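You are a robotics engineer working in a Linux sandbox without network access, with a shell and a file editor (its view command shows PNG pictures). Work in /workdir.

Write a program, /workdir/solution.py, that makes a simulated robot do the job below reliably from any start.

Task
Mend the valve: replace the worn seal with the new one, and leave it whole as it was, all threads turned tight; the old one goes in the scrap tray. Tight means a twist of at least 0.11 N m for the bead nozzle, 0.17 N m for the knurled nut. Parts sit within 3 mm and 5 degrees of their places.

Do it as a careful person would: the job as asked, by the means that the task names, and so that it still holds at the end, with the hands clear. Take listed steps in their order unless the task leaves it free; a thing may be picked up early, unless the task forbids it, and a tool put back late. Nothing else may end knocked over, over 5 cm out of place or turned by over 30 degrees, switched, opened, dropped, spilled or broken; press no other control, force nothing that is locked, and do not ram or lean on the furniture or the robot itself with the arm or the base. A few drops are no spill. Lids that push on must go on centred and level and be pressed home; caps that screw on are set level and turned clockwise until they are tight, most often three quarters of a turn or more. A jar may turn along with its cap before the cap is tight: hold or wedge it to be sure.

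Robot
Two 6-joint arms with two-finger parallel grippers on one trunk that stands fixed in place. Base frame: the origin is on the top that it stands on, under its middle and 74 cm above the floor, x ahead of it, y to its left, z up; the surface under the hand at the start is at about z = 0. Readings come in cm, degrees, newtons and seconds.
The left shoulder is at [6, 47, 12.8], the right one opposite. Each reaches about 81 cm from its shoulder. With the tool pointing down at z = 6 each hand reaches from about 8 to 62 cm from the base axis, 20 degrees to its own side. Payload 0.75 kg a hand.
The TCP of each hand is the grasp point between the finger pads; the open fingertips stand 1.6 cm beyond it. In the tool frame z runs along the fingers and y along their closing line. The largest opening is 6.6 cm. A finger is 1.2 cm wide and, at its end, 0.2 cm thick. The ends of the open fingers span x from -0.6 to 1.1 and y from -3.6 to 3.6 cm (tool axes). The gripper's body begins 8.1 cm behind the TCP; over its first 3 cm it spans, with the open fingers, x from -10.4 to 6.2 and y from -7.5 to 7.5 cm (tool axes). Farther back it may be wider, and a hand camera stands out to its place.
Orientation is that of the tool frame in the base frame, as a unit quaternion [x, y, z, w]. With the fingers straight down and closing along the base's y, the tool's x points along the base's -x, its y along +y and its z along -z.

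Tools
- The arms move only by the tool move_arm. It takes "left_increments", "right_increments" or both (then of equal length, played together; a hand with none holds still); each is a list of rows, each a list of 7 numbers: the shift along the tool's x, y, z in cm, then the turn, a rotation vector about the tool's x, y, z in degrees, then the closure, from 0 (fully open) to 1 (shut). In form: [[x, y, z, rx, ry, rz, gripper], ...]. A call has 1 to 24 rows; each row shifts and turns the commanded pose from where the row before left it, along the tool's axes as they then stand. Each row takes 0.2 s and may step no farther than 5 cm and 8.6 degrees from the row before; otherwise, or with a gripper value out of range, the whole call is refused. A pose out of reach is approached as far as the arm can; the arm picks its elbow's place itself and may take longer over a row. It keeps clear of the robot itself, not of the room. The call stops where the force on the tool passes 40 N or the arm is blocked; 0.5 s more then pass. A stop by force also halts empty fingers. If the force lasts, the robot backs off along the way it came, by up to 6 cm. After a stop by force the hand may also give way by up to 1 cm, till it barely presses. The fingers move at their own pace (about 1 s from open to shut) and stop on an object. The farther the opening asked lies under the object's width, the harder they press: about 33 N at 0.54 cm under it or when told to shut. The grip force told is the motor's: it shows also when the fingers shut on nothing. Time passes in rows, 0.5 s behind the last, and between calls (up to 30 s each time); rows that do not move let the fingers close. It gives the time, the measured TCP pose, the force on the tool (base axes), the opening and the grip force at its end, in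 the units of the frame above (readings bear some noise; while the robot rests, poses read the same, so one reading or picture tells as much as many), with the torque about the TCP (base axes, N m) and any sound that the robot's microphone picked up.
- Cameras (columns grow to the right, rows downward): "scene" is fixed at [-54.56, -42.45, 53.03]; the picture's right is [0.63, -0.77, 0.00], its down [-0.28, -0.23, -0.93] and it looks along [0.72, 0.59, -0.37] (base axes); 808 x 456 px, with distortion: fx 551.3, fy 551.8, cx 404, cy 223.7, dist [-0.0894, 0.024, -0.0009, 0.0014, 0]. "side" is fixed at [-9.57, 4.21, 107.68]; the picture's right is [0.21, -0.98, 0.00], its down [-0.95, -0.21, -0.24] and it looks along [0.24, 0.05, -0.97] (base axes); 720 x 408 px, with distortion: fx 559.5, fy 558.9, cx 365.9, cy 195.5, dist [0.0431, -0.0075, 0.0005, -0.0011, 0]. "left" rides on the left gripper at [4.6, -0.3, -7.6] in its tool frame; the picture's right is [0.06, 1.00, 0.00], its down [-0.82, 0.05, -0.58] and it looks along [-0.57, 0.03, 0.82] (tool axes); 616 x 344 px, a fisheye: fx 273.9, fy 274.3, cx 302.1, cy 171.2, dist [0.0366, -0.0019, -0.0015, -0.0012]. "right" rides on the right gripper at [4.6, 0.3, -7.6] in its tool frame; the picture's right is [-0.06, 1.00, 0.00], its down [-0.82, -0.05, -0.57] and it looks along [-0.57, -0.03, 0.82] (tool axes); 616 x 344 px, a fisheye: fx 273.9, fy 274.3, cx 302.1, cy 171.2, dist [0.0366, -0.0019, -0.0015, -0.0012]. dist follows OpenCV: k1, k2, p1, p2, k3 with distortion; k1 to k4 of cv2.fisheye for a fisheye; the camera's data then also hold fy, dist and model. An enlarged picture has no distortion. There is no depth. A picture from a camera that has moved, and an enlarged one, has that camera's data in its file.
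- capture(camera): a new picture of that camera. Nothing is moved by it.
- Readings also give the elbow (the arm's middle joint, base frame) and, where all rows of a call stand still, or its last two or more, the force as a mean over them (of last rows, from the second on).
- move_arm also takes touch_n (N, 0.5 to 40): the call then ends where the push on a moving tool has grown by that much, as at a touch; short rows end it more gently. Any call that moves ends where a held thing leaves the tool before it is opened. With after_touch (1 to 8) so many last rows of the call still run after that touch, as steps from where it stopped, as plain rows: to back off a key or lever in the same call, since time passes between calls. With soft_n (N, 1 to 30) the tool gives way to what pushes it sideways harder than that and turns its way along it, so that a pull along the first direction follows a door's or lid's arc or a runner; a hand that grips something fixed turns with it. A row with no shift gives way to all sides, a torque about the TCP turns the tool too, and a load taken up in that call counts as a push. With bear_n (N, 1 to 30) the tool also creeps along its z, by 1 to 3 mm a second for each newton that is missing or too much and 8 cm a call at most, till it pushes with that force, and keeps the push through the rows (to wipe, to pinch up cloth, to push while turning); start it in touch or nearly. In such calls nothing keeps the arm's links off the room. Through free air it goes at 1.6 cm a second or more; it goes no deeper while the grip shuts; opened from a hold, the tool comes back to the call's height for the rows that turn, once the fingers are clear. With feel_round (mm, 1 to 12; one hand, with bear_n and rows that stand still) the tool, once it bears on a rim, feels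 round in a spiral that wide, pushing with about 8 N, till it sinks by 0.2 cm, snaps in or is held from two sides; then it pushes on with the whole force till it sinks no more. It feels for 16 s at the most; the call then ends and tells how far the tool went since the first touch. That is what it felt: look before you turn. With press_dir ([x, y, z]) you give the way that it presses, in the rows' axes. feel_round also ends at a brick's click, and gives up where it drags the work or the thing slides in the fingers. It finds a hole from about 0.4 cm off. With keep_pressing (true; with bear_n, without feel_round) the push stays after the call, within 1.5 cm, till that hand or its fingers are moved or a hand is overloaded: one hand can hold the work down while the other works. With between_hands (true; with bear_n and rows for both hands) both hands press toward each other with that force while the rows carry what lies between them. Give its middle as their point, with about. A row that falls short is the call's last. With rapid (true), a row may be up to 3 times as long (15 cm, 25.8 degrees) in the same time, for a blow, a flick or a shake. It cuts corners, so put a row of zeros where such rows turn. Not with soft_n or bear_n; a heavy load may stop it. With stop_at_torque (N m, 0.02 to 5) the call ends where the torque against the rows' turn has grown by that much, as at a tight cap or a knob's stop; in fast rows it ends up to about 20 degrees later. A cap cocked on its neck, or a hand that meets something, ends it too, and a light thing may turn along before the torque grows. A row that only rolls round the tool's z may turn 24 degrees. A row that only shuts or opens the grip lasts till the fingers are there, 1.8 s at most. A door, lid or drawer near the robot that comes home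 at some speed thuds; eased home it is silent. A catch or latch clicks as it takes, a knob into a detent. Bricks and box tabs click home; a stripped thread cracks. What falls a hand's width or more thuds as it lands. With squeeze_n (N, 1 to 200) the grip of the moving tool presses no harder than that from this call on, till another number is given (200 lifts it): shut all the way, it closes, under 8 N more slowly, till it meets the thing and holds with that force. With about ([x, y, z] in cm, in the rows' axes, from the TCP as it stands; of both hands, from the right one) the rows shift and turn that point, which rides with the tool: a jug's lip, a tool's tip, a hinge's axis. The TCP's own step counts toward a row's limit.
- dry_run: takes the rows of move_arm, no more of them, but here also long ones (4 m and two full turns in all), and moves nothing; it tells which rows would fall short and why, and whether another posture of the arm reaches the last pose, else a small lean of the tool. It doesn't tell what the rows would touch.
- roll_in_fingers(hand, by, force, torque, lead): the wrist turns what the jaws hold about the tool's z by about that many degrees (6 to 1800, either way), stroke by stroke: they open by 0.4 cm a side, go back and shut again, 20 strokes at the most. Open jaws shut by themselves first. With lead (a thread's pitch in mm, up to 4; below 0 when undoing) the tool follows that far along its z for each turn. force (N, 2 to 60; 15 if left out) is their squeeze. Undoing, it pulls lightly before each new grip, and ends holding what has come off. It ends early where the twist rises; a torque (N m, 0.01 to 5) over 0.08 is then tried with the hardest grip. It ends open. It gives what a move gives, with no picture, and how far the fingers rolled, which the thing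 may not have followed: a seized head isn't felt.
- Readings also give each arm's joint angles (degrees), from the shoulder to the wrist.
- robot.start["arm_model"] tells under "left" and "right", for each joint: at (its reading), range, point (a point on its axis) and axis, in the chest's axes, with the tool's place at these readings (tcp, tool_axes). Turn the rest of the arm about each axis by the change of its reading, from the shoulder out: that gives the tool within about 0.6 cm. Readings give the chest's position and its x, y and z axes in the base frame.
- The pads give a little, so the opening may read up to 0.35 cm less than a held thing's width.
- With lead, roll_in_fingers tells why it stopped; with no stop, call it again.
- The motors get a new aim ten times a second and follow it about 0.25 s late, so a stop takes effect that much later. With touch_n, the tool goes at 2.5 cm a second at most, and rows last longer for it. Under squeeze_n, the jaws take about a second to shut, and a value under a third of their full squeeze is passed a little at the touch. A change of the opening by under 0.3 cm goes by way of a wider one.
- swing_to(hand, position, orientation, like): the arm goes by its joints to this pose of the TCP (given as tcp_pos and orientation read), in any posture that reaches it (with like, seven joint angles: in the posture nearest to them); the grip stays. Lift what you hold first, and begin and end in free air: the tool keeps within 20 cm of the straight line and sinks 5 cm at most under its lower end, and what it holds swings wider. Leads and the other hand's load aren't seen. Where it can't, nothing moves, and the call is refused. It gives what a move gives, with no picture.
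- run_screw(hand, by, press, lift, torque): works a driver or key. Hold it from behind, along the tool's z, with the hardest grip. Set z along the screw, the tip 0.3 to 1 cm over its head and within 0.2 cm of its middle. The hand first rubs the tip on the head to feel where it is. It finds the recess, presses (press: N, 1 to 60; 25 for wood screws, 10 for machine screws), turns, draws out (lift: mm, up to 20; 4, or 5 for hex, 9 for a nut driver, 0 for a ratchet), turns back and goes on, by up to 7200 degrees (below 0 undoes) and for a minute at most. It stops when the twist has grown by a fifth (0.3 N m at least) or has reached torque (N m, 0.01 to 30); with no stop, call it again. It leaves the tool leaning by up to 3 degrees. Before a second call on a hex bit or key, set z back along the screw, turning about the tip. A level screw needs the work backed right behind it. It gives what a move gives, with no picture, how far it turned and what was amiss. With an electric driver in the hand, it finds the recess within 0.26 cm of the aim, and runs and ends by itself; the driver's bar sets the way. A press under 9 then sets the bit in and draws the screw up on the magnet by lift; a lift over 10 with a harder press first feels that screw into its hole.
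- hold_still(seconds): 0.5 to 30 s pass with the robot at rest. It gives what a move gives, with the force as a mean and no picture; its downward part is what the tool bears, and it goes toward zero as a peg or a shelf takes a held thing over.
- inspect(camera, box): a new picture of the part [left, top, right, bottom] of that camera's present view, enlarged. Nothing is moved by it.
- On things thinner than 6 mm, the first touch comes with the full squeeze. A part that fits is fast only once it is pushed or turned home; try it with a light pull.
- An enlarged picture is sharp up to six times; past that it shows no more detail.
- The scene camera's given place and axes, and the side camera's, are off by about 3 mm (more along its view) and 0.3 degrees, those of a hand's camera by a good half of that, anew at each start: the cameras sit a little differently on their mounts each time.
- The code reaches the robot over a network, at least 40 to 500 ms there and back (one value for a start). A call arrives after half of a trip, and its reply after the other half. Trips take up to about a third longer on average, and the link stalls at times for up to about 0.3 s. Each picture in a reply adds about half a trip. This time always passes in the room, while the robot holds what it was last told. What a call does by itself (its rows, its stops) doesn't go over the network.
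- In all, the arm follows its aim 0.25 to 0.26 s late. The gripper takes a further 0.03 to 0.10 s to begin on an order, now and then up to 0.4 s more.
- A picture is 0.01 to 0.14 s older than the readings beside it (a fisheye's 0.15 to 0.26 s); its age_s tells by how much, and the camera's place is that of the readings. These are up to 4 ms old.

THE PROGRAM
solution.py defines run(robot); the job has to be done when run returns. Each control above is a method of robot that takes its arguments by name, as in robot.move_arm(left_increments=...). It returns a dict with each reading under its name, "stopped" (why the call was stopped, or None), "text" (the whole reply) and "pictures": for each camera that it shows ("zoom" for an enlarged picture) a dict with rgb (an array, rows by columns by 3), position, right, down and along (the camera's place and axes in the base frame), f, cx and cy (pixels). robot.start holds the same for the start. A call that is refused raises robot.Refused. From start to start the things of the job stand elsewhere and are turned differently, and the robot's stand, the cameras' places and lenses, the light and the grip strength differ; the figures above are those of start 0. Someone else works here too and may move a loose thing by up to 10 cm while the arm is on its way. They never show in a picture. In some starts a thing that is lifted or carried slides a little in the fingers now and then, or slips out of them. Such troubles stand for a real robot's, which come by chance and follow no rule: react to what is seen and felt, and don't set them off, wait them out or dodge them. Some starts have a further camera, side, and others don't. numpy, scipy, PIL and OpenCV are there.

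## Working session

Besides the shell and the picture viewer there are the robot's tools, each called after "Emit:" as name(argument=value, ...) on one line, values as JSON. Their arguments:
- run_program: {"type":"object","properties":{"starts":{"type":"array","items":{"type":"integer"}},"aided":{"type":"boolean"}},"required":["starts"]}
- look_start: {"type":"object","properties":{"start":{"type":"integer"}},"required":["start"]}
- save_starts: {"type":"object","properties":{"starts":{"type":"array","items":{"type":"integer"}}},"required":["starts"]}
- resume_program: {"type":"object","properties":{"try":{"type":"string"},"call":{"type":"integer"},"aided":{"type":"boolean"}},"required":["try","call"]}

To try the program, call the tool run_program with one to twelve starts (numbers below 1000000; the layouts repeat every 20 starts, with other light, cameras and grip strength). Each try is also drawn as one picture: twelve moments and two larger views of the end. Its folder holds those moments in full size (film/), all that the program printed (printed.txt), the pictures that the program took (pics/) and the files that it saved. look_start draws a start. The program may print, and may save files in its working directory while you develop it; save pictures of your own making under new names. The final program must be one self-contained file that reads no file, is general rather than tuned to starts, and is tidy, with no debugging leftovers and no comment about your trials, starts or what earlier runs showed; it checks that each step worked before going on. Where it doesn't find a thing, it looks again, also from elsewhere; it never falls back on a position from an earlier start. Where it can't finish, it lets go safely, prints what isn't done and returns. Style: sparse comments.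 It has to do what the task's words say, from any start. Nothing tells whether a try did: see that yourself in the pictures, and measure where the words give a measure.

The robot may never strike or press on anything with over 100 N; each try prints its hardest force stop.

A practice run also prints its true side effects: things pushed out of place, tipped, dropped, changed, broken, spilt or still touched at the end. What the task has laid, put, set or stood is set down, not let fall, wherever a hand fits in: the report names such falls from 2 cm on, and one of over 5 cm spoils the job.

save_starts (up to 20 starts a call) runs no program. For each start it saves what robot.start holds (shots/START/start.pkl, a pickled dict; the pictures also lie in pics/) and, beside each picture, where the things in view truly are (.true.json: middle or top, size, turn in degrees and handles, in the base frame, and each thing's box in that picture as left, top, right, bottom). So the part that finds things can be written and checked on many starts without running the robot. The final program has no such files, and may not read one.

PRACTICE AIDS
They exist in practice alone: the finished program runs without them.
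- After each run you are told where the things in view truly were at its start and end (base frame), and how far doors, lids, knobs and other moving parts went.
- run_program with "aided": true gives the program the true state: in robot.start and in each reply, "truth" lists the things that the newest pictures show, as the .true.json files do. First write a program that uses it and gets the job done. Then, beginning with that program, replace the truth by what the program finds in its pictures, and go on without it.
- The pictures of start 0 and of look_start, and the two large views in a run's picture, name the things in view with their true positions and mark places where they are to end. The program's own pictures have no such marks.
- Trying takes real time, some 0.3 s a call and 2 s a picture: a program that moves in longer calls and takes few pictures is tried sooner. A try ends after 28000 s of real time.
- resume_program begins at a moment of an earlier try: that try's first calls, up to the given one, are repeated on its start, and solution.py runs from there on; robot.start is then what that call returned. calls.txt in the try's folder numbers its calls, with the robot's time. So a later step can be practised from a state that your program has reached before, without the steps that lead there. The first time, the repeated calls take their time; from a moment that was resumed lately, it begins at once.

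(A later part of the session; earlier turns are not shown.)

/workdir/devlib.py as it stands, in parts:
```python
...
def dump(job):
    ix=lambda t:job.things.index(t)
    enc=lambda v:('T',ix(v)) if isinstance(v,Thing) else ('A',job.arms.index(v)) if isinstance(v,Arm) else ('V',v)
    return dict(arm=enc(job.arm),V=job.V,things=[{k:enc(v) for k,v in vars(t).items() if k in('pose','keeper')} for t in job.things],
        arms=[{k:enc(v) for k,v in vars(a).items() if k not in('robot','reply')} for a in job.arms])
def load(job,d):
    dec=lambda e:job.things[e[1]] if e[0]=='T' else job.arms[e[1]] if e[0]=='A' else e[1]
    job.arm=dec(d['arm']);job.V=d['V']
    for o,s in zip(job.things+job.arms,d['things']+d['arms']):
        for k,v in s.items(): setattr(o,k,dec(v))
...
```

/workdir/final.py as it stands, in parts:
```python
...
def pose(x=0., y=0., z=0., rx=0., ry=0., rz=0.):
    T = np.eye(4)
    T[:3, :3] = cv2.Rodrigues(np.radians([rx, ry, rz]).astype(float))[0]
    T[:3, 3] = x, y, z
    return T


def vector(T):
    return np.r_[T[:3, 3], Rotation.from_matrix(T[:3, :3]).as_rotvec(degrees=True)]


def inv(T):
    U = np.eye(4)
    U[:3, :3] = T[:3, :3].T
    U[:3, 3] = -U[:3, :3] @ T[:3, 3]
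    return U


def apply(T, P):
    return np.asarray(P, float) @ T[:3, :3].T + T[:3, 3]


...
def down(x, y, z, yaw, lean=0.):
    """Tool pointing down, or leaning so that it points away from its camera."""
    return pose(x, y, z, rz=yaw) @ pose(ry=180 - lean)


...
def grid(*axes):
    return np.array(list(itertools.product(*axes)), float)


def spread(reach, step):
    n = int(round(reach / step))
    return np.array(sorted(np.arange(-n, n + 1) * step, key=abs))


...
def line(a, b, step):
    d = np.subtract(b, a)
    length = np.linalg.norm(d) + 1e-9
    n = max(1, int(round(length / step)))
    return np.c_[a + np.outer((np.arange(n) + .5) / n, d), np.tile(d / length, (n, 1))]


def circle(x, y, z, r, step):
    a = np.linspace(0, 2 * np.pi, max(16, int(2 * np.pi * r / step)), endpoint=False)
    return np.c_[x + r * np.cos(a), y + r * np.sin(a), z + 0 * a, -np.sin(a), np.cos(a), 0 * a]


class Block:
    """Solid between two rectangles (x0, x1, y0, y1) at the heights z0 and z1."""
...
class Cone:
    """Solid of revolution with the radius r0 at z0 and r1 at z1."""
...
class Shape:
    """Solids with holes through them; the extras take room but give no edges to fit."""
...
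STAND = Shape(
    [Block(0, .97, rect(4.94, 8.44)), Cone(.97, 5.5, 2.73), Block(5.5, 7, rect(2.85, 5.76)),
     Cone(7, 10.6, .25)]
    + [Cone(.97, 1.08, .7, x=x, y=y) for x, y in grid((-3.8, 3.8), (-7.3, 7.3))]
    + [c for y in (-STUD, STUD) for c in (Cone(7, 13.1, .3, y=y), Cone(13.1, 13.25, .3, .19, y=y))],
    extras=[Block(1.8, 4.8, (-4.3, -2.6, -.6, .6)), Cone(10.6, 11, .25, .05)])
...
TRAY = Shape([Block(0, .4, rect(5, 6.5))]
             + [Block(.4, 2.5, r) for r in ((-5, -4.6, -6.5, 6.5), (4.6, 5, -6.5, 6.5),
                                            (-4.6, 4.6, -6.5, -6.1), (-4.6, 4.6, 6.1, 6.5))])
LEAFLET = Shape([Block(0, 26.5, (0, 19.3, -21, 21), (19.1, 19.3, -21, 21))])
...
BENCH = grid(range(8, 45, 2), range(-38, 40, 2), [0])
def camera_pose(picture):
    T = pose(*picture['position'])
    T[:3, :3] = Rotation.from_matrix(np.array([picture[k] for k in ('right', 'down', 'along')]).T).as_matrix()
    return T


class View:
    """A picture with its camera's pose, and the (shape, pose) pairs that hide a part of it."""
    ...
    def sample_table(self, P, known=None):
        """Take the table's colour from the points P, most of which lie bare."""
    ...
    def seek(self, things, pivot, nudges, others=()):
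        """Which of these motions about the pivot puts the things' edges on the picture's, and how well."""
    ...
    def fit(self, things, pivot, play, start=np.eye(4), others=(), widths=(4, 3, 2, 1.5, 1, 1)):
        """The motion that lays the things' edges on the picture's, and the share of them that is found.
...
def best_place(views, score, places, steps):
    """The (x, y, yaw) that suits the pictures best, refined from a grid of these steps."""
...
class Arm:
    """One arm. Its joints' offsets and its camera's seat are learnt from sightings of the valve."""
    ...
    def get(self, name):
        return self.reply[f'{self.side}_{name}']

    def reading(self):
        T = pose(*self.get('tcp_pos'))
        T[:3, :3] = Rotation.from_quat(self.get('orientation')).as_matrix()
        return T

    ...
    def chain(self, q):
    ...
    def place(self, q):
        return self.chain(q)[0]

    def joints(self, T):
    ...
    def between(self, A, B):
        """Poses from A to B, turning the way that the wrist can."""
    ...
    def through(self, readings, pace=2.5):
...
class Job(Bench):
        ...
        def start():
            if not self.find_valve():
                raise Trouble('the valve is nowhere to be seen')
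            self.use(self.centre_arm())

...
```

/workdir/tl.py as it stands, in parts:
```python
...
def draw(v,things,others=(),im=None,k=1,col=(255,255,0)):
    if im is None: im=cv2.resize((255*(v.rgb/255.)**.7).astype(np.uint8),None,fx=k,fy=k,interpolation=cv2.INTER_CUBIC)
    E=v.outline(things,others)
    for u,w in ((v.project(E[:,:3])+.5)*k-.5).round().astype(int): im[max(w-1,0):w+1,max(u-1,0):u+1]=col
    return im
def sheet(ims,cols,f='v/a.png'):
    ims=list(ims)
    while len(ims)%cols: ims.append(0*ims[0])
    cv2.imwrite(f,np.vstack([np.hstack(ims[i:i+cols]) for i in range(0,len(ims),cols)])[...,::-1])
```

View /workdir/v/a.png

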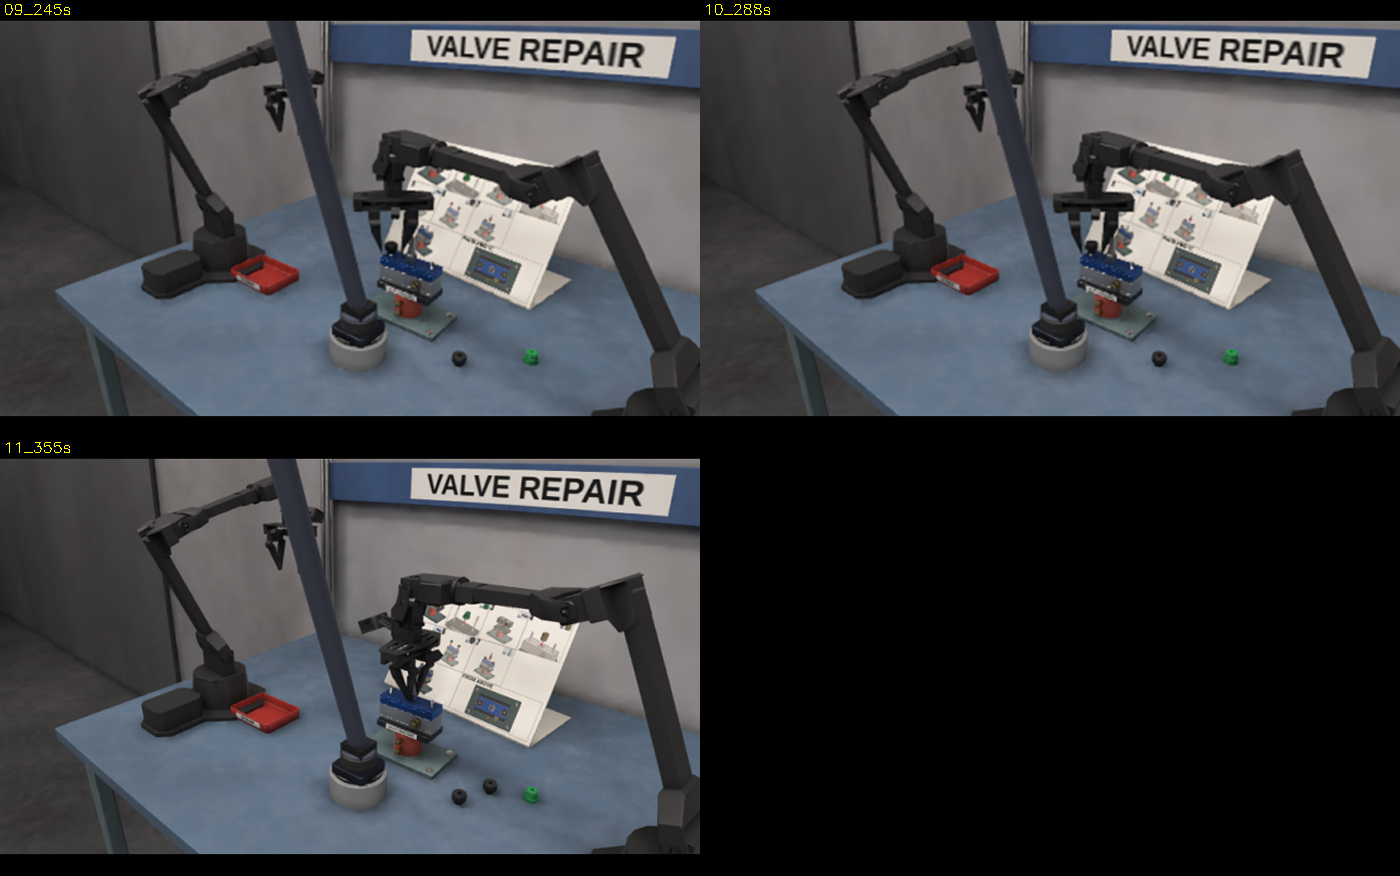

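```bash
cd /workdir && cat > expj.py <<'EOF'

import pickle
def run(robot):
    arm=Arm(robot,'right');D=[];rng=np.random.default_rng(0)
    def rec(tag):
        T=arm.reading();q=arm.joints(T);_,axes,pts=arm.chain(q)
        J=np.c_[np.cross(axes,T[:3,3]-pts)/100,axes]
        D.append((tag,arm.joints(arm.aim),q,J@np.r_[arm.get('force'),arm.get('wrist_torque')],arm.get('joint angles'),arm.reply['clock']))
    for k,P in enumerate((down(28,-12,27,90),down(25,-25,14,90))):
        arm.through(arm.between(arm.reading(),P));rec((k,'go'))
        for s,n,st in((1,6,.4),(-1,10,.4),(1,14,.2)):
            for _ in range(n):
                q=arm.joints(arm.aim)+s*st*np.array([1,1,1,1,1,1])*np.array([.6,1,1,1.5,1.5,1.5])
                arm.through([arm.place(q)]);rec((k,s))
        arm.reply=robot.hold_still(seconds=3);rec((k,'hold'))
        for _ in range(20):
            q=arm.joints(arm.aim)+rng.normal(size=6)*.7
            arm.through([arm.place(q)]);rec((k,'r'))
    pickle.dump(D,open('D.pkl','wb'))
EOF
cat final.py expj.py > solution.py
```

```text
(no output)
```

Emit:
run_program(starts=[15,7])

```text
start 15: the program ran to its end; ended at 101 s after 104 calls; force stops 0; side effects: none; picture: runs/025_start15/film.png
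truly, at the start (base frame, cm): seal middle [13.6, -0.4, 1.0], turned -177.0 degrees; valve housing middle [30.2, 0.0, 8.6], turned -90.0 degrees; nozzle plate middle [31.0, 0.0, 11.6], turned -90.0 degrees; bead nozzle middle [31.0, 0.0, 14.5], turned -90.0 degrees; knurled nut middle [31.0, 4.6, 13.0], turned -90.0 degrees; knurled nut middle [31.0, -4.6, 13.0], turned -90.0 degrees; scrap tray top [22.5, 33.0, 0.4], turned -90.0 degrees; scrap tray middle [22.5, 33.0, 1.3], turned -90.0 degrees; leaflet middle [55.5, 2.9, 13.3], turned -90.0 degrees
truly, at the end (base frame, cm): seal middle [13.6, -0.4, 1.0], turned -177.0 degrees; valve housing middle [30.2, 0.0, 8.6], turned -90.0 degrees; nozzle plate middle [31.0, 0.0, 11.6], turned -90.0 degrees; bead nozzle middle [31.0, 0.0, 14.5], turned -90.0 degrees; knurled nut middle [31.0, 4.6, 13.0], turned -90.0 degrees; knurled nut middle [31.0, -4.6, 13.0], turned -90.0 degrees; scrap tray top [22.5, 33.0, 0.4], turned -90.0 degrees; scrap tray middle [22.5, 33.0, 1.3], turned -90.0 degrees; leaflet middle [55.5, 2.9, 13.3], turned -90.0 degrees

start 7: the program ran to its end; ended at 95 s after 104 calls; force stops 0; side effects: none; picture: runs/025_start7/film.png
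truly, at the start (base frame, cm): seal middle [21.9, -29.1, 1.0], turned -120.0 degrees; valve housing middle [25.2, -5.0, 8.6], turned -90.0 degrees; nozzle plate middle [26.0, -5.0, 11.6], turned -90.0 degrees; bead nozzle middle [26.0, -5.0, 14.5], turned -90.0 degrees; knurled nut middle [26.0, -0.4, 13.0], turned -90.0 degrees; knurled nut middle [26.0, -9.6, 13.0], turned -90.0 degrees; scrap tray top [17.5, 28.0, 0.4], turned -90.0 degrees; leaflet middle [49.7, -6.6, 13.3], turned -106.0 degrees; scrap tray middle [17.5, 28.0, 1.3], turned -90.0 degrees
truly, at the end (base frame, cm): seal middle [21.9, -29.1, 1.0], turned -120.0 degrees; valve housing middle [25.2, -5.0, 8.6], turned -90.0 degrees; nozzle plate middle [26.0, -5.0, 11.6], turned -90.0 degrees; bead nozzle middle [26.0, -5.0, 14.5], turned -90.0 degrees; knurled nut middle [26.0, -0.4, 13.0], turned -90.0 degrees; knurled nut middle [26.0, -9.6, 13.0], turned -90.0 degrees; scrap tray top [17.5, 28.0, 0.4], turned -90.0 degrees; leaflet middle [49.7, -6.6, 13.3], turned -106.0 degrees; scrap tray middle [17.5, 28.0, 1.3], turned -90.0 degrees
```

```bash
cd /workdir && cat > pj.py <<'EOF'
import pickle,numpy as np,cv2,sys
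np.set_printoptions(suppress=True,precision=2,linewidth=200)
im=np.full((900,1500,3),255,np.uint8)
for r,s in enumerate((15,7)):
    D=pickle.load(open(f'runs/025_start{s}/D.pkl','rb'))
    A=np.array([d[1] for d in D]);Q=np.array([d[2] for d in D]);Tq=np.array([d[3] for d in D]);E=A-Q;dQ=np.diff(Q,axis=0,prepend=Q[:1])
    for j in range(6):
        x0=j*250+125;y0=r*450+225
        cv2.line(im,(x0-120,y0),(x0+120,y0),(200,200,200));cv2.line(im,(x0,y0-200),(x0,y0+200),(200,200,200))
        for k in(-2,-1,1,2):cv2.line(im,(x0-8,y0-k*80),(x0+8,y0-k*80),(0,0,0))
        for i,d in enumerate(D):
            if d[0][1]=='go':continue
            cv2.circle(im,(int(x0+np.clip(dQ[i,j],-1.2,1.2)*100),int(y0-E[i,j]*80)),2,[(255,0,0),(0,0,255)][d[0][0]],-1)
        for k in(0,1):
            m=np.array([d[0][0]==k and d[0][1]!='go' for d in D])
            p,n=m&(dQ[:,j]>.1),m&(dQ[:,j]<-.1)
            print(s,j,k,'e+ %.2f±%.2f e- %.2f±%.2f w %.2f'%(E[p,j].mean(),E[p,j].std(),E[n,j].mean(),E[n,j].std(),E[p,j].mean()-E[n,j].mean()),'tau+ %.2f tau- %.2f'%(Tq[p,j].mean(),Tq[n,j].mean()),'fit',np.polyfit(E[m,j],Tq[m,j],1))
    print('hold',[dQ[i] for i,d in enumerate(D) if d[0][1]=='hold'])
cv2.imwrite('v/a.png',im)
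EOF
python3 pj.py
```

```text
15 0 0 e+ 0.07±0.09 e- -0.32±0.11 w 0.40 tau+ -0.04 tau- 0.12 fit [-0.15  0.  ]
15 0 1 e+ 0.13±0.12 e- -0.11±0.12 w 0.24 tau+ -0.01 tau- 0.10 fit [-0.28  0.01]
15 1 0 e+ -0.30±0.14 e- -1.54±0.39 w 1.24 tau+ -0.30 tau- 0.77 fit [-0.74 -0.48]
15 1 1 e+ -0.04±0.18 e- -0.96±0.06 w 0.92 tau+ -0.21 tau- 0.75 fit [-0.97 -0.27]
15 2 0 e+ 0.36±0.26 e- -0.27±0.27 w 0.62 tau+ -0.37 tau- 0.91 fit [-1.05  0.2 ]
15 2 1 e+ 0.26±0.09 e- -0.59±0.15 w 0.85 tau+ -0.67 tau- 0.82 fit [-1.45 -0.14]
15 3 0 e+ 0.71±0.13 e- 0.40±0.09 w 0.32 tau+ -0.04 tau- 0.05 fit [-0.24  0.15]
15 3 1 e+ 0.69±0.12 e- 0.42±0.18 w 0.27 tau+ -0.05 tau- 0.06 fit [-0.21  0.11]
15 4 0 e+ -0.00±0.21 e- -0.40±0.28 w 0.40 tau+ -0.15 tau- 0.12 fit [-0.61 -0.13]
15 4 1 e+ 0.22±0.15 e- -0.17±0.25 w 0.39 tau+ -0.24 tau- 0.19 fit [-0.68  0.01]
15 5 0 e+ 0.00±0.17 e- -0.38±0.17 w 0.39 tau+ -0.01 tau- 0.01 fit [-0.01 -0.  ]
15 5 1 e+ -0.20±0.19 e- -0.46±0.20 w 0.26 tau+ -0.01 tau- 0.01 fit [-0.04 -0.01]
hold [array([ 0.09,  0.2 , -0.1 , -0.05,  0.15,  0.08]), array([ 0.04, -0.01,  0.1 ,  0.02,  0.02,  0.2 ])]
7 0 0 e+ 0.01±0.07 e- -0.23±0.09 w 0.23 tau+ 0.01 tau- 0.03 fit [-0.29 -0.02]
7 0 1 e+ 0.06±0.10 e- -0.16±0.13 w 0.22 tau+ -0.02 tau- 0.04 fit [-0.08  0.01]
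7 1 0 e+ 0.25±0.14 e- -0.89±0.35 w 1.14 tau+ -0.29 tau- 0.54 fit [-0.77 -0.14]
7 1 1 e+ 0.45±0.19 e- -0.58±0.06 w 1.03 tau+ -0.13 tau- 0.77 fit [-0.87  0.2 ]
7 2 0 e+ 0.33±0.21 e- -0.22±0.38 w 0.55 tau+ -0.53 tau- 0.55 fit [-1.02  0.04]
7 2 1 e+ 0.19±0.10 e- -0.49±0.12 w 0.68 tau+ -0.67 tau- 0.85 fit [-2.07 -0.2 ]
7 3 0 e+ 0.33±0.16 e- 0.03±0.13 w 0.30 tau+ -0.06 tau- 0.05 fit [-0.09  0.01]
7 3 1 e+ 0.13±0.15 e- -0.07±0.19 w 0.20 tau+ -0.08 tau- 0.08 fit [-0.27  0.  ]
7 4 0 e+ 0.09±0.22 e- -0.25±0.20 w 0.34 tau+ -0.15 tau- 0.04 fit [-0.76 -0.07]
7 4 1 e+ 0.31±0.14 e- -0.15±0.21 w 0.47 tau+ -0.17 tau- 0.21 fit [-0.77  0.08]
7 5 0 e+ 0.16±0.16 e- -0.17±0.15 w 0.33 tau+ -0.00 tau- 0.01 fit [-0. -0.]
7 5 1 e+ 0.15±0.22 e- -0.14±0.26 w 0.29 tau+ -0.01 tau- 0.01 fit [-0.04  0.  ]
hold [array([ 0.02, -0.02,  0.13,  0.03,  0.  ,  0.02]), array([ 0.02, -0.04,  0.13,  0.01,  0.03, -0.06])]
```

View /workdir/v/a.png

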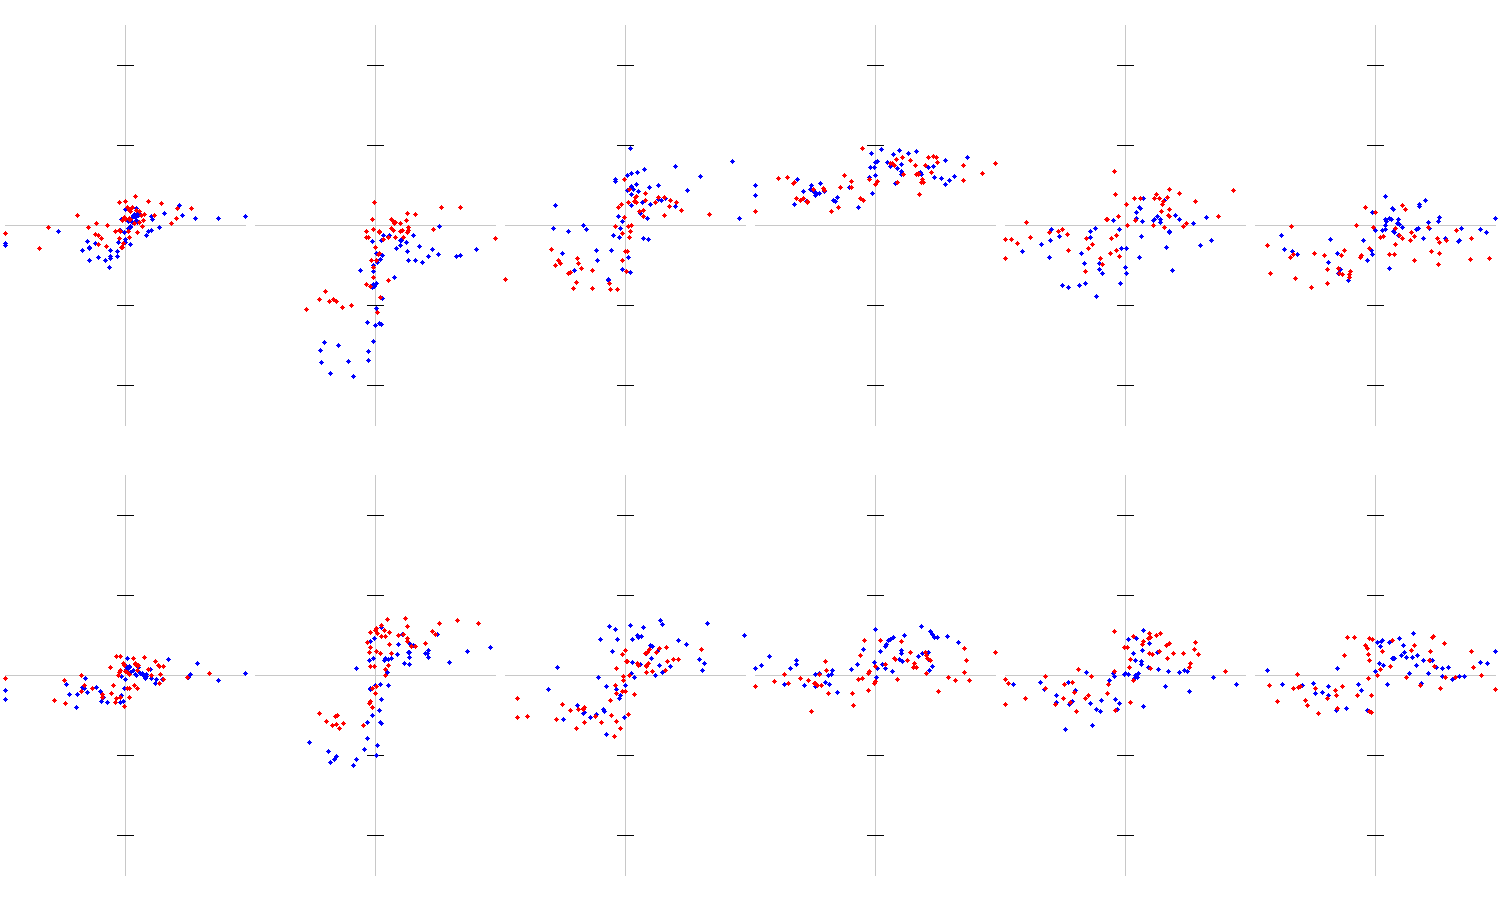

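```bash
cd /workdir && cat tl.py; ls shots | tr '\n' ' '; python3 - <<'EOF'
import pickle
d=pickle.load(open('truth20.pkl','rb'));print(type(d),d[0])
EOF
```

```text
import sys,pickle,time
exec(open('src/a_geo.py').read()+open('src/b_vis.py').read())
np.set_printoptions(suppress=True,linewidth=220,precision=2)
def views(run):
    L=pickle.load(open(f'runs/{run}/log.pkl','rb'));off,mount,X,seen=pickle.load(open(f'runs/{run}/cal.pkl','rb'));X=X@mount
    out=[]
    for r,p,C,tr in L:
        tool=C@inv(X);v=View(p,C,[(fingers(r['right_gripper_width']),tool)]);v.tool=tool;v.r=r;v.rgb=p['rgb'];v.truth=tr
        v.table=np.array([-.15,.175,4.85]);v.sample_table(grid(range(-30,30,2),range(-30,30,2),[0]),v.table);out.append(v)
    return out
def draw(v,things,others=(),im=None,k=1,col=(255,255,0)):
    if im is None: im=cv2.resize((255*(v.rgb/255.)**.7).astype(np.uint8),None,fx=k,fy=k,interpolation=cv2.INTER_CUBIC)
    E=v.outline(things,others)
    for u,w in ((v.project(E[:,:3])+.5)*k-.5).round().astype(int): im[max(w-1,0):w+1,max(u-1,0):u+1]=col
    return im
def sheet(ims,cols,f='v/a.png'):
    ims=list(ims)
    while len(ims)%cols: ims.append(0*ims[0])
    cv2.imwrite(f,np.vstack([np.hstack(ims[i:i+cols]) for i in range(0,len(ims),cols)])[...,::-1])
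0 1 10 11 12 13 14 15 16 17 18 19 2 3 4 5 6 7 8 9 <class 'dict'> {'seal': {'name': 'seal', 'centre': [17.2, -24.7, 1.0], 'size': [2.6, 2.6, 2.0], 'yaw': -110.0, 'tilt': 0, 'foot_top_z': [0.0, 2.0], 'box': [174, -36, 199, -13]}, 'valve housing': {'name': 'valve housing', 'centre': [15.2, 0.0, 8.6], 'size': [11.6, 5.6, 3.2], 'yaw': -90.0, 'tilt': 0, 'foot_top_z': [7.0, 10.2], 'box': [328, -103, 450, -29]}, 'nozzle plate': {'name': 'nozzle plate', 'centre': [16.0, 0.0, 11.6], 'size': [11.6, 4.0, 2.7], 'yaw': -90.0, 'tilt': 0, 'foot_top_z': [10.2, 12.9], 'box': [330, -103, 475, -27]}, 'bead nozzle': {'name': 'bead nozzle', 'centre': [16.0, 0.0, 14.5], 'size': [2.1, 2.1, 5.0], 'yaw': -90.0, 'tilt': 0, 'foot_top_z': [12.0, 17.0], 'box': [382, -93, 431, -55]}, 'knurled nut': {'name': 'knurled nut', 'centre': [16.0, -4.6, 13.0], 'size': [2.5, 2.5, 2.0], 'yaw': -90.0, 'tilt': 0, 'foot_top_z': [12.0, 14.0], 'box': [334, -93, 370, -60]}, 'leaflet': {'name': 'leaflet', 'centre': [45.8, 0.5, 13.3], 'size': [42.0, 19.3, 26.5], 'yaw': -100.0, 'tilt': 0, 'foot_top_z': [0.0, 26.5], 'box': [201, 76, 528, 312]}, 'scrap tray': {'name': 'scrap tray', 'centre': [7.5, 33.0, 1.3], 'size': [13.0, 10.0, 2.5], 'yaw': -90.0, 'tilt': 0, 'foot_top_z': [0.0, 2.5], 'box': [501, -109, 587, -16]}}
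```

```bash
cd /workdir && cat > t_leaf.py <<'EOF'
from tl import *
tr=pickle.load(open('truth20.pkl','rb'));ims=[]
for s in range(20):
    st=pickle.load(open(f'shots/{s}/start.pkl','rb'));V=pose(*tr[s]['nozzle plate']['centre'][:2])
    vs=[]
    for n in('scene','side'):
        if n in st['pictures']:
            p=st['pictures'][n];v=View(p,inv(V)@camera_pose(p));v.sample_table(apply(inv(V),BENCH));v.rgb=p['rgb'];vs.append(v)
    L=tr[s]['leaflet'];T=inv(V)@pose(*L['centre'][:2],rz=L['yaw']+90)@pose(-9.65)
    (x,y,yaw),sc=best_place(vs,leaflet_score,grid(range(2,40,2),range(-40,41,2),spread(45,5)),(2,2,5))
    E=pose(x,y,rz=yaw);t0=time.time()
    fits=[]
    for v in vs:
        M=v.seek([(LEAFLET,E)],E,grid(spread(3,.5),spread(3,.5),[0],[0],[0],spread(9,1)),[(STAND,pose())])[0]
        fits.append(v.fit([(LEAFLET,E)],E,[3,3,.1,.1,.1,8],M,[(STAND,pose())],widths=(2,1.5,1,1)))
    print(s,len(vs),'%.2f'%sc,vector(inv(T)@E)[[0,1,5]],[(vector(inv(T)@M@E)[[0,1,5]],round(float(q),2)) for M,q in fits],'%.1f'%(time.time()-t0))
    if s in(0,6,9,13): ims.append(draw(vs[0],[(LEAFLET,T)]))
sheet(ims,2)
EOF
python3 t_leaf.py
```

```text
0 2 1.10 [-2.23 -0.57  1.5 ] [(array([-5.41, -0.67, -0.37]), 0.5), (array([ 0.58, -0.08,  0.42]), 0.65)] 1.0
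1 2 1.32 [-0.16 -0.1   0.  ] [(array([-0.24,  1.59,  0.9 ]), 0.47), (array([0.4 , 0.04, 0.13]), 0.77)] 1.1
2 2 1.31 [ 0.06 -0.06  0.  ] [(array([-1.38, -0.03, -2.55]), 0.62), (array([ 0.19, -0.11, -0.14]), 0.71)] 1.1Traceback (most recent call last):
  File "/workdir/t_leaf.py", line 9, in <module>
    L=tr[s]['leaflet'];T=inv(V)@pose(*L['centre'][:2],rz=L['yaw']+90)@pose(-9.65)
      ~~~~~^^^^^^^^^^^
KeyError: 'leaflet'
```

View /workdir/v/a.png

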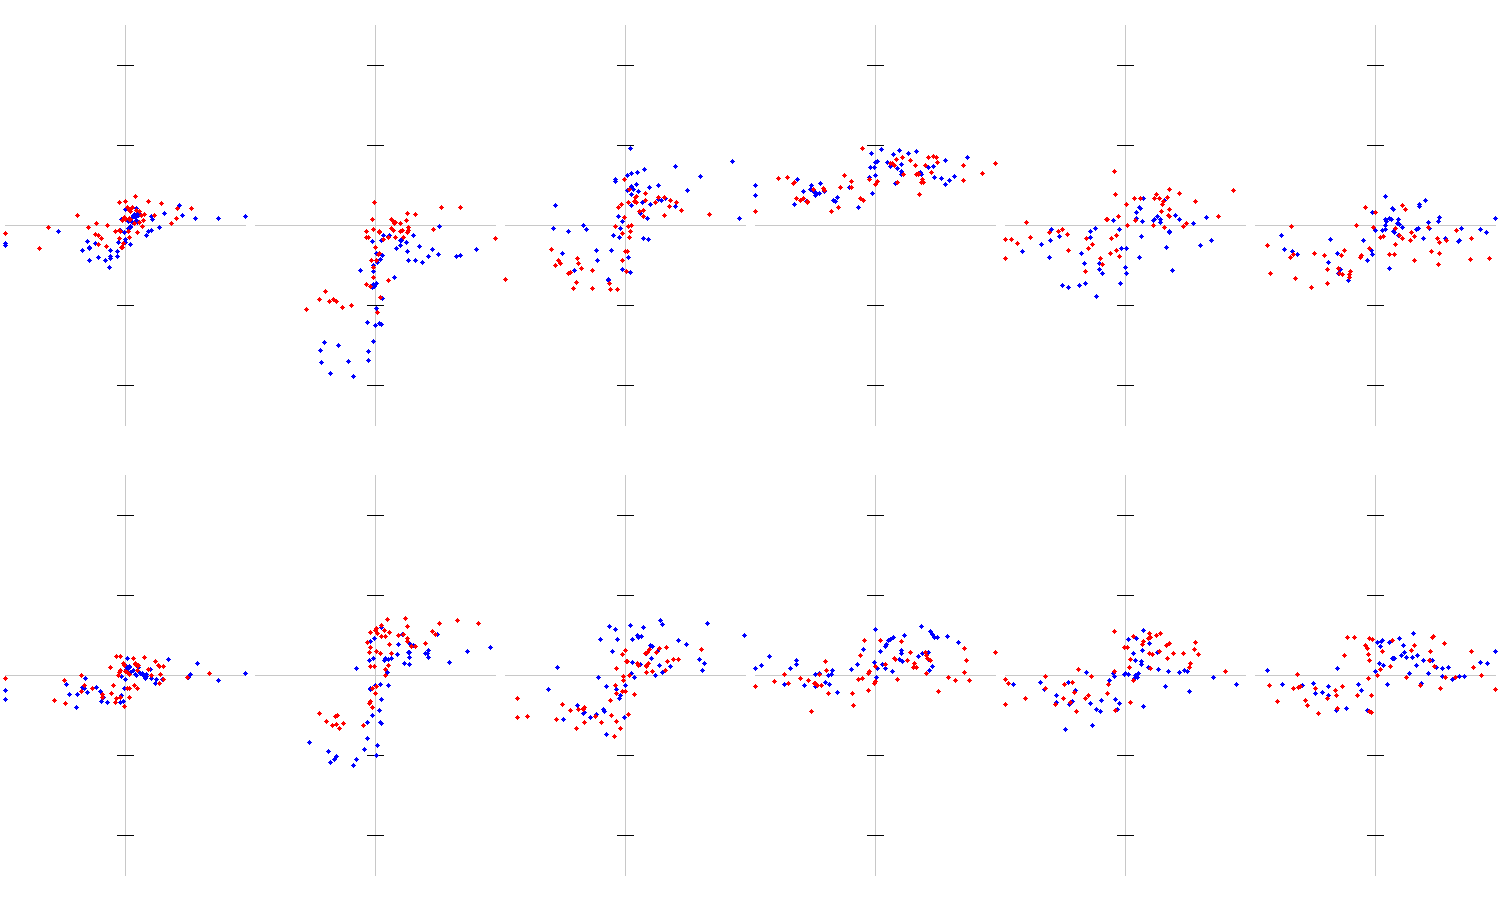

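```bash
cd /workdir && sed -i "s/^    L=tr\[s\]\['leaflet'\]/    if 'leaflet' not in tr[s]: print(s,list(tr[s]));continue\n    L=tr[s]['leaflet']/" t_leaf.py && python3 t_leaf.py; grep -h leaflet runs/024*/log.txt
```

```text
0 2 1.10 [-2.23 -0.57  1.5 ] [(array([-5.41, -0.67, -0.37]), 0.5), (array([ 0.58, -0.08,  0.42]), 0.65)] 1.0
1 2 1.32 [-0.16 -0.1   0.  ] [(array([-0.24,  1.59,  0.9 ]), 0.47), (array([0.4 , 0.04, 0.13]), 0.77)] 1.0
2 2 1.31 [ 0.06 -0.06  0.  ] [(array([-1.38, -0.03, -2.55]), 0.62), (array([ 0.19, -0.11, -0.14]), 0.71)] 1.0
3 ['seal', 'valve housing', 'nozzle plate', 'bead nozzle', 'knurled nut', 'scrap tray']
4 2 1.42 [-0.08 -0.08  0.  ] [(array([-3.72, -0.89,  7.65]), 0.34), (array([ 0.35,  0.24, -0.24]), 0.75)] 1.0
5 2 1.39 [-0.08 -0.39  0.5 ] [(array([-3.63, -0.6 ,  0.12]), 0.43), (array([-2.31,  0.42, -1.56]), 0.5)] 1.1
6 2 1.13 [0.19 1.02 1.5 ] [(array([0.67, 1.78, 2.33]), 0.64), (array([-3.3 ,  0.03,  1.72]), 0.55)] 0.9
7 2 1.35 [0.27 0.43 0.  ] [(array([-1.69, -0.58,  1.33]), 0.62), (array([0.37, 0.26, 1.16]), 0.52)] 1.1
8 2 1.28 [-0.14 -0.48 -1.  ] [(array([ 0.05, -1.33, -0.51]), 0.32), (array([ 0.16, -0.07, -0.12]), 0.81)] 1.0
9 2 1.32 [ 0.38 -0.03  1.  ] [(array([ 0.03, -0.24,  3.24]), 0.63), (array([ 0.56, -0.18, -0.07]), 0.51)] 1.0
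10 ['seal', 'valve housing', 'nozzle plate', 'bead nozzle', 'knurled nut', 'scrap tray']
11 2 1.00 [-0.08  0.76  0.  ] [(array([2.02, 1.87, 3.49]), 0.33), (array([-3.7 ,  0.52, -0.91]), 0.58)] 1.0
12 2 1.41 [ 0.4  -0.26  1.5 ] [(array([-1.5 ,  0.56,  0.41]), 0.58), (array([ 0.59, -0.57,  0.3 ]), 0.48)] 1.1
13 2 1.04 [-0.25 -0.15  1.  ] [(array([-0.98, -0.03,  1.46]), 0.64), (array([ 0.3 , -0.29, -0.31]), 0.61)] 1.0
14 2 1.40 [0.22 0.67 0.5 ] [(array([-2.3 , -0.  ,  1.44]), 0.55), (array([0.45, 0.37, 0.56]), 0.52)] 0.8
15 2 1.48 [ 0.15  0.1  -1.5 ] [(array([ 0.23, -0.33, -0.22]), 0.67), (array([ 0.27, -0.57, -0.36]), 0.58)] 0.7
16 2 1.37 [-0.26  0.23  0.  ] [(array([-2.67,  0.06, -0.67]), 0.56), (array([0.16, 0.38, 0.15]), 0.76)] 0.7
17 2 1.26 [ 1.06  0.3  -1.  ] [(array([-1.31,  0.27,  1.67]), 0.53), (array([ 1.18, -0.66,  0.06]), 0.43)] 0.8
18 2 1.48 [ 0.35  0.38 -1.  ] [(array([-2.86, -0.28,  0.01]), 0.46), (array([ 0.58,  0.53, -2.22]), 0.71)] 0.9
19 2 1.12 [ 0.44  0.12 -1.  ] [(array([-2.07,  0.43,  0.  ]), 0.5), (array([-2.66, -0.56,  3.55]), 0.54)] 0.9
  11   16.6 leaflet [29.5   1.32] -10.0 [([29.8, 0.5, 13.3], -10.0, 0)]
  11   18.1 leaflet [31.23  4.07] 4.0 [([31.0, 3.8, 13.3], 5.0, 0)]
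  11   18.5 leaflet [24.05  2.92] -0.5 [([24.5, 2.9, 13.3], 0.0, 0)]
  11   16.2 leaflet [29.46 -7.68] 11.500000000000002 [([29.5, -7.3, 13.3], 12.0, 0)]
  11   18.2 leaflet [20.64 13.58] -2.5 [([21.3, 11.4, 13.3], -6.0, 0)]
  11   17.2 leaflet [20.21 -5.32] -5.5 [([20.2, -5.1, 13.3], -7.0, 0)]
```

View /workdir/v/a.png

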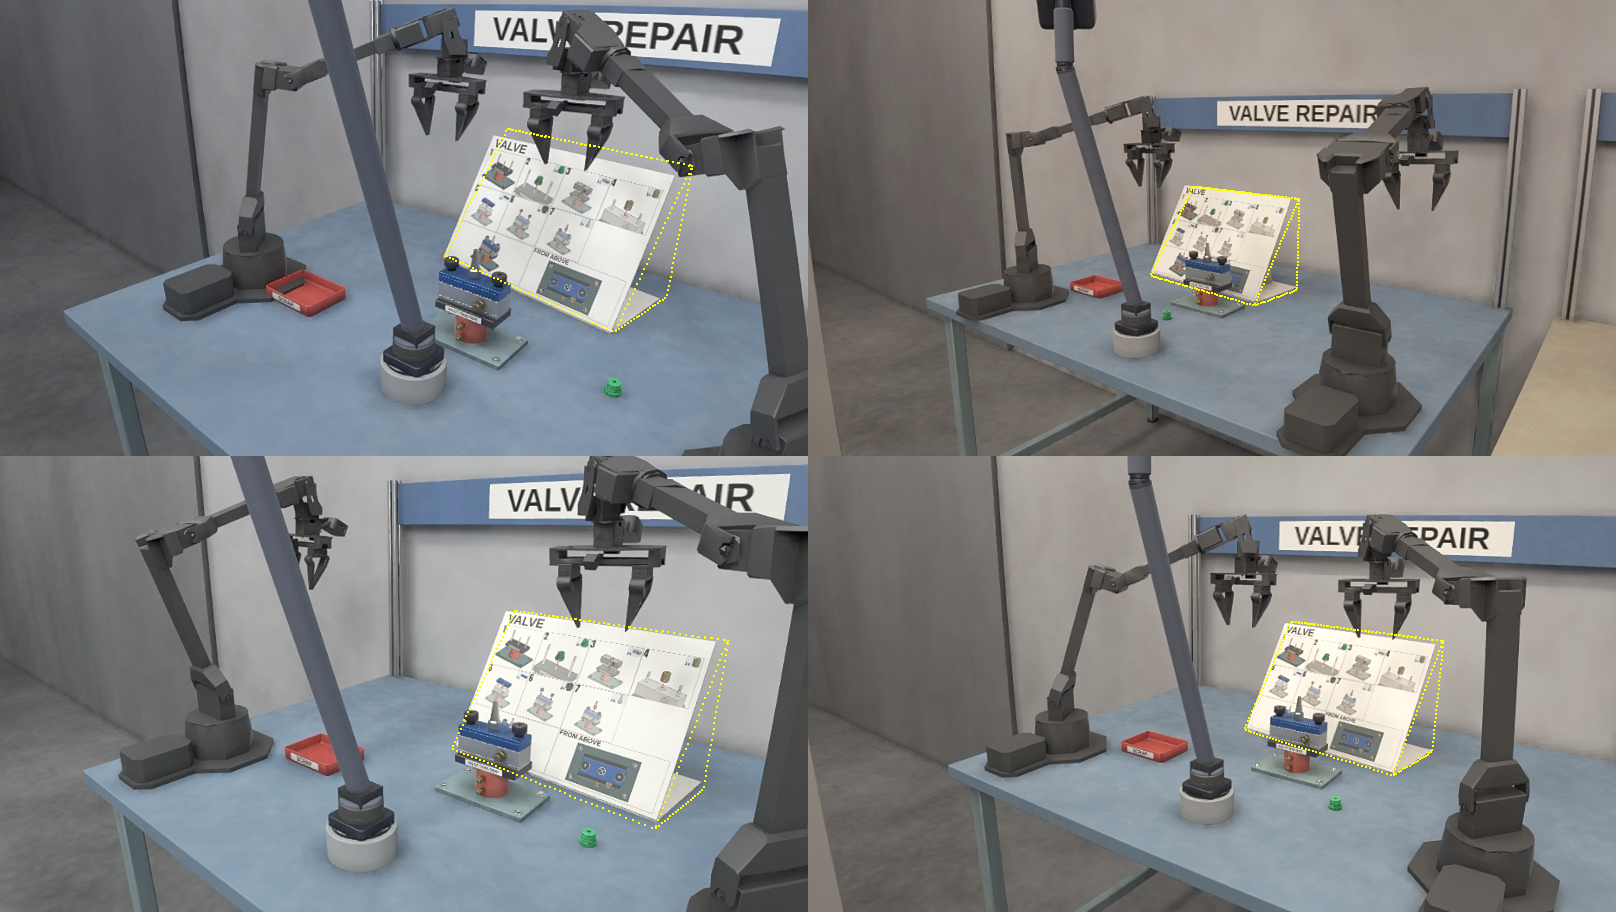

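```bash
cd /workdir && cat > t_leaf2.py <<'EOF'
from tl import *
tr=pickle.load(open('truth20.pkl','rb'));ims=[]
LEAF=Shape([Block(0, 26.5, (0, 19.3, -21, 21), (17., 17.2, -21, 21))])
FOOT=Shape([Cone(0,2,10.5),Cone(2,8,6)])
for s in (0,4):
    st=pickle.load(open(f'shots/{s}/start.pkl','rb'))
    L=tr[s]['leaflet'];T=pose(*L['centre'][:2],rz=L['yaw']+90)@pose(-9.65)
    for n in('scene','side'):
        p=st['pictures'][n];v=View(p,camera_pose(p));v.rgb=p['rgb']
        ims.append(cv2.resize(draw(v,[(LEAF,T),(FOOT,pose(6,47)),(FOOT,pose(6,-47)),(TRAY,pose(*tr[s]['scrap tray']['centre'][:2]))],k=2),(1000,566),interpolation=cv2.INTER_AREA))
sheet(ims,2)
EOF
python3 t_leaf2.py
```

```text
(no output)
```

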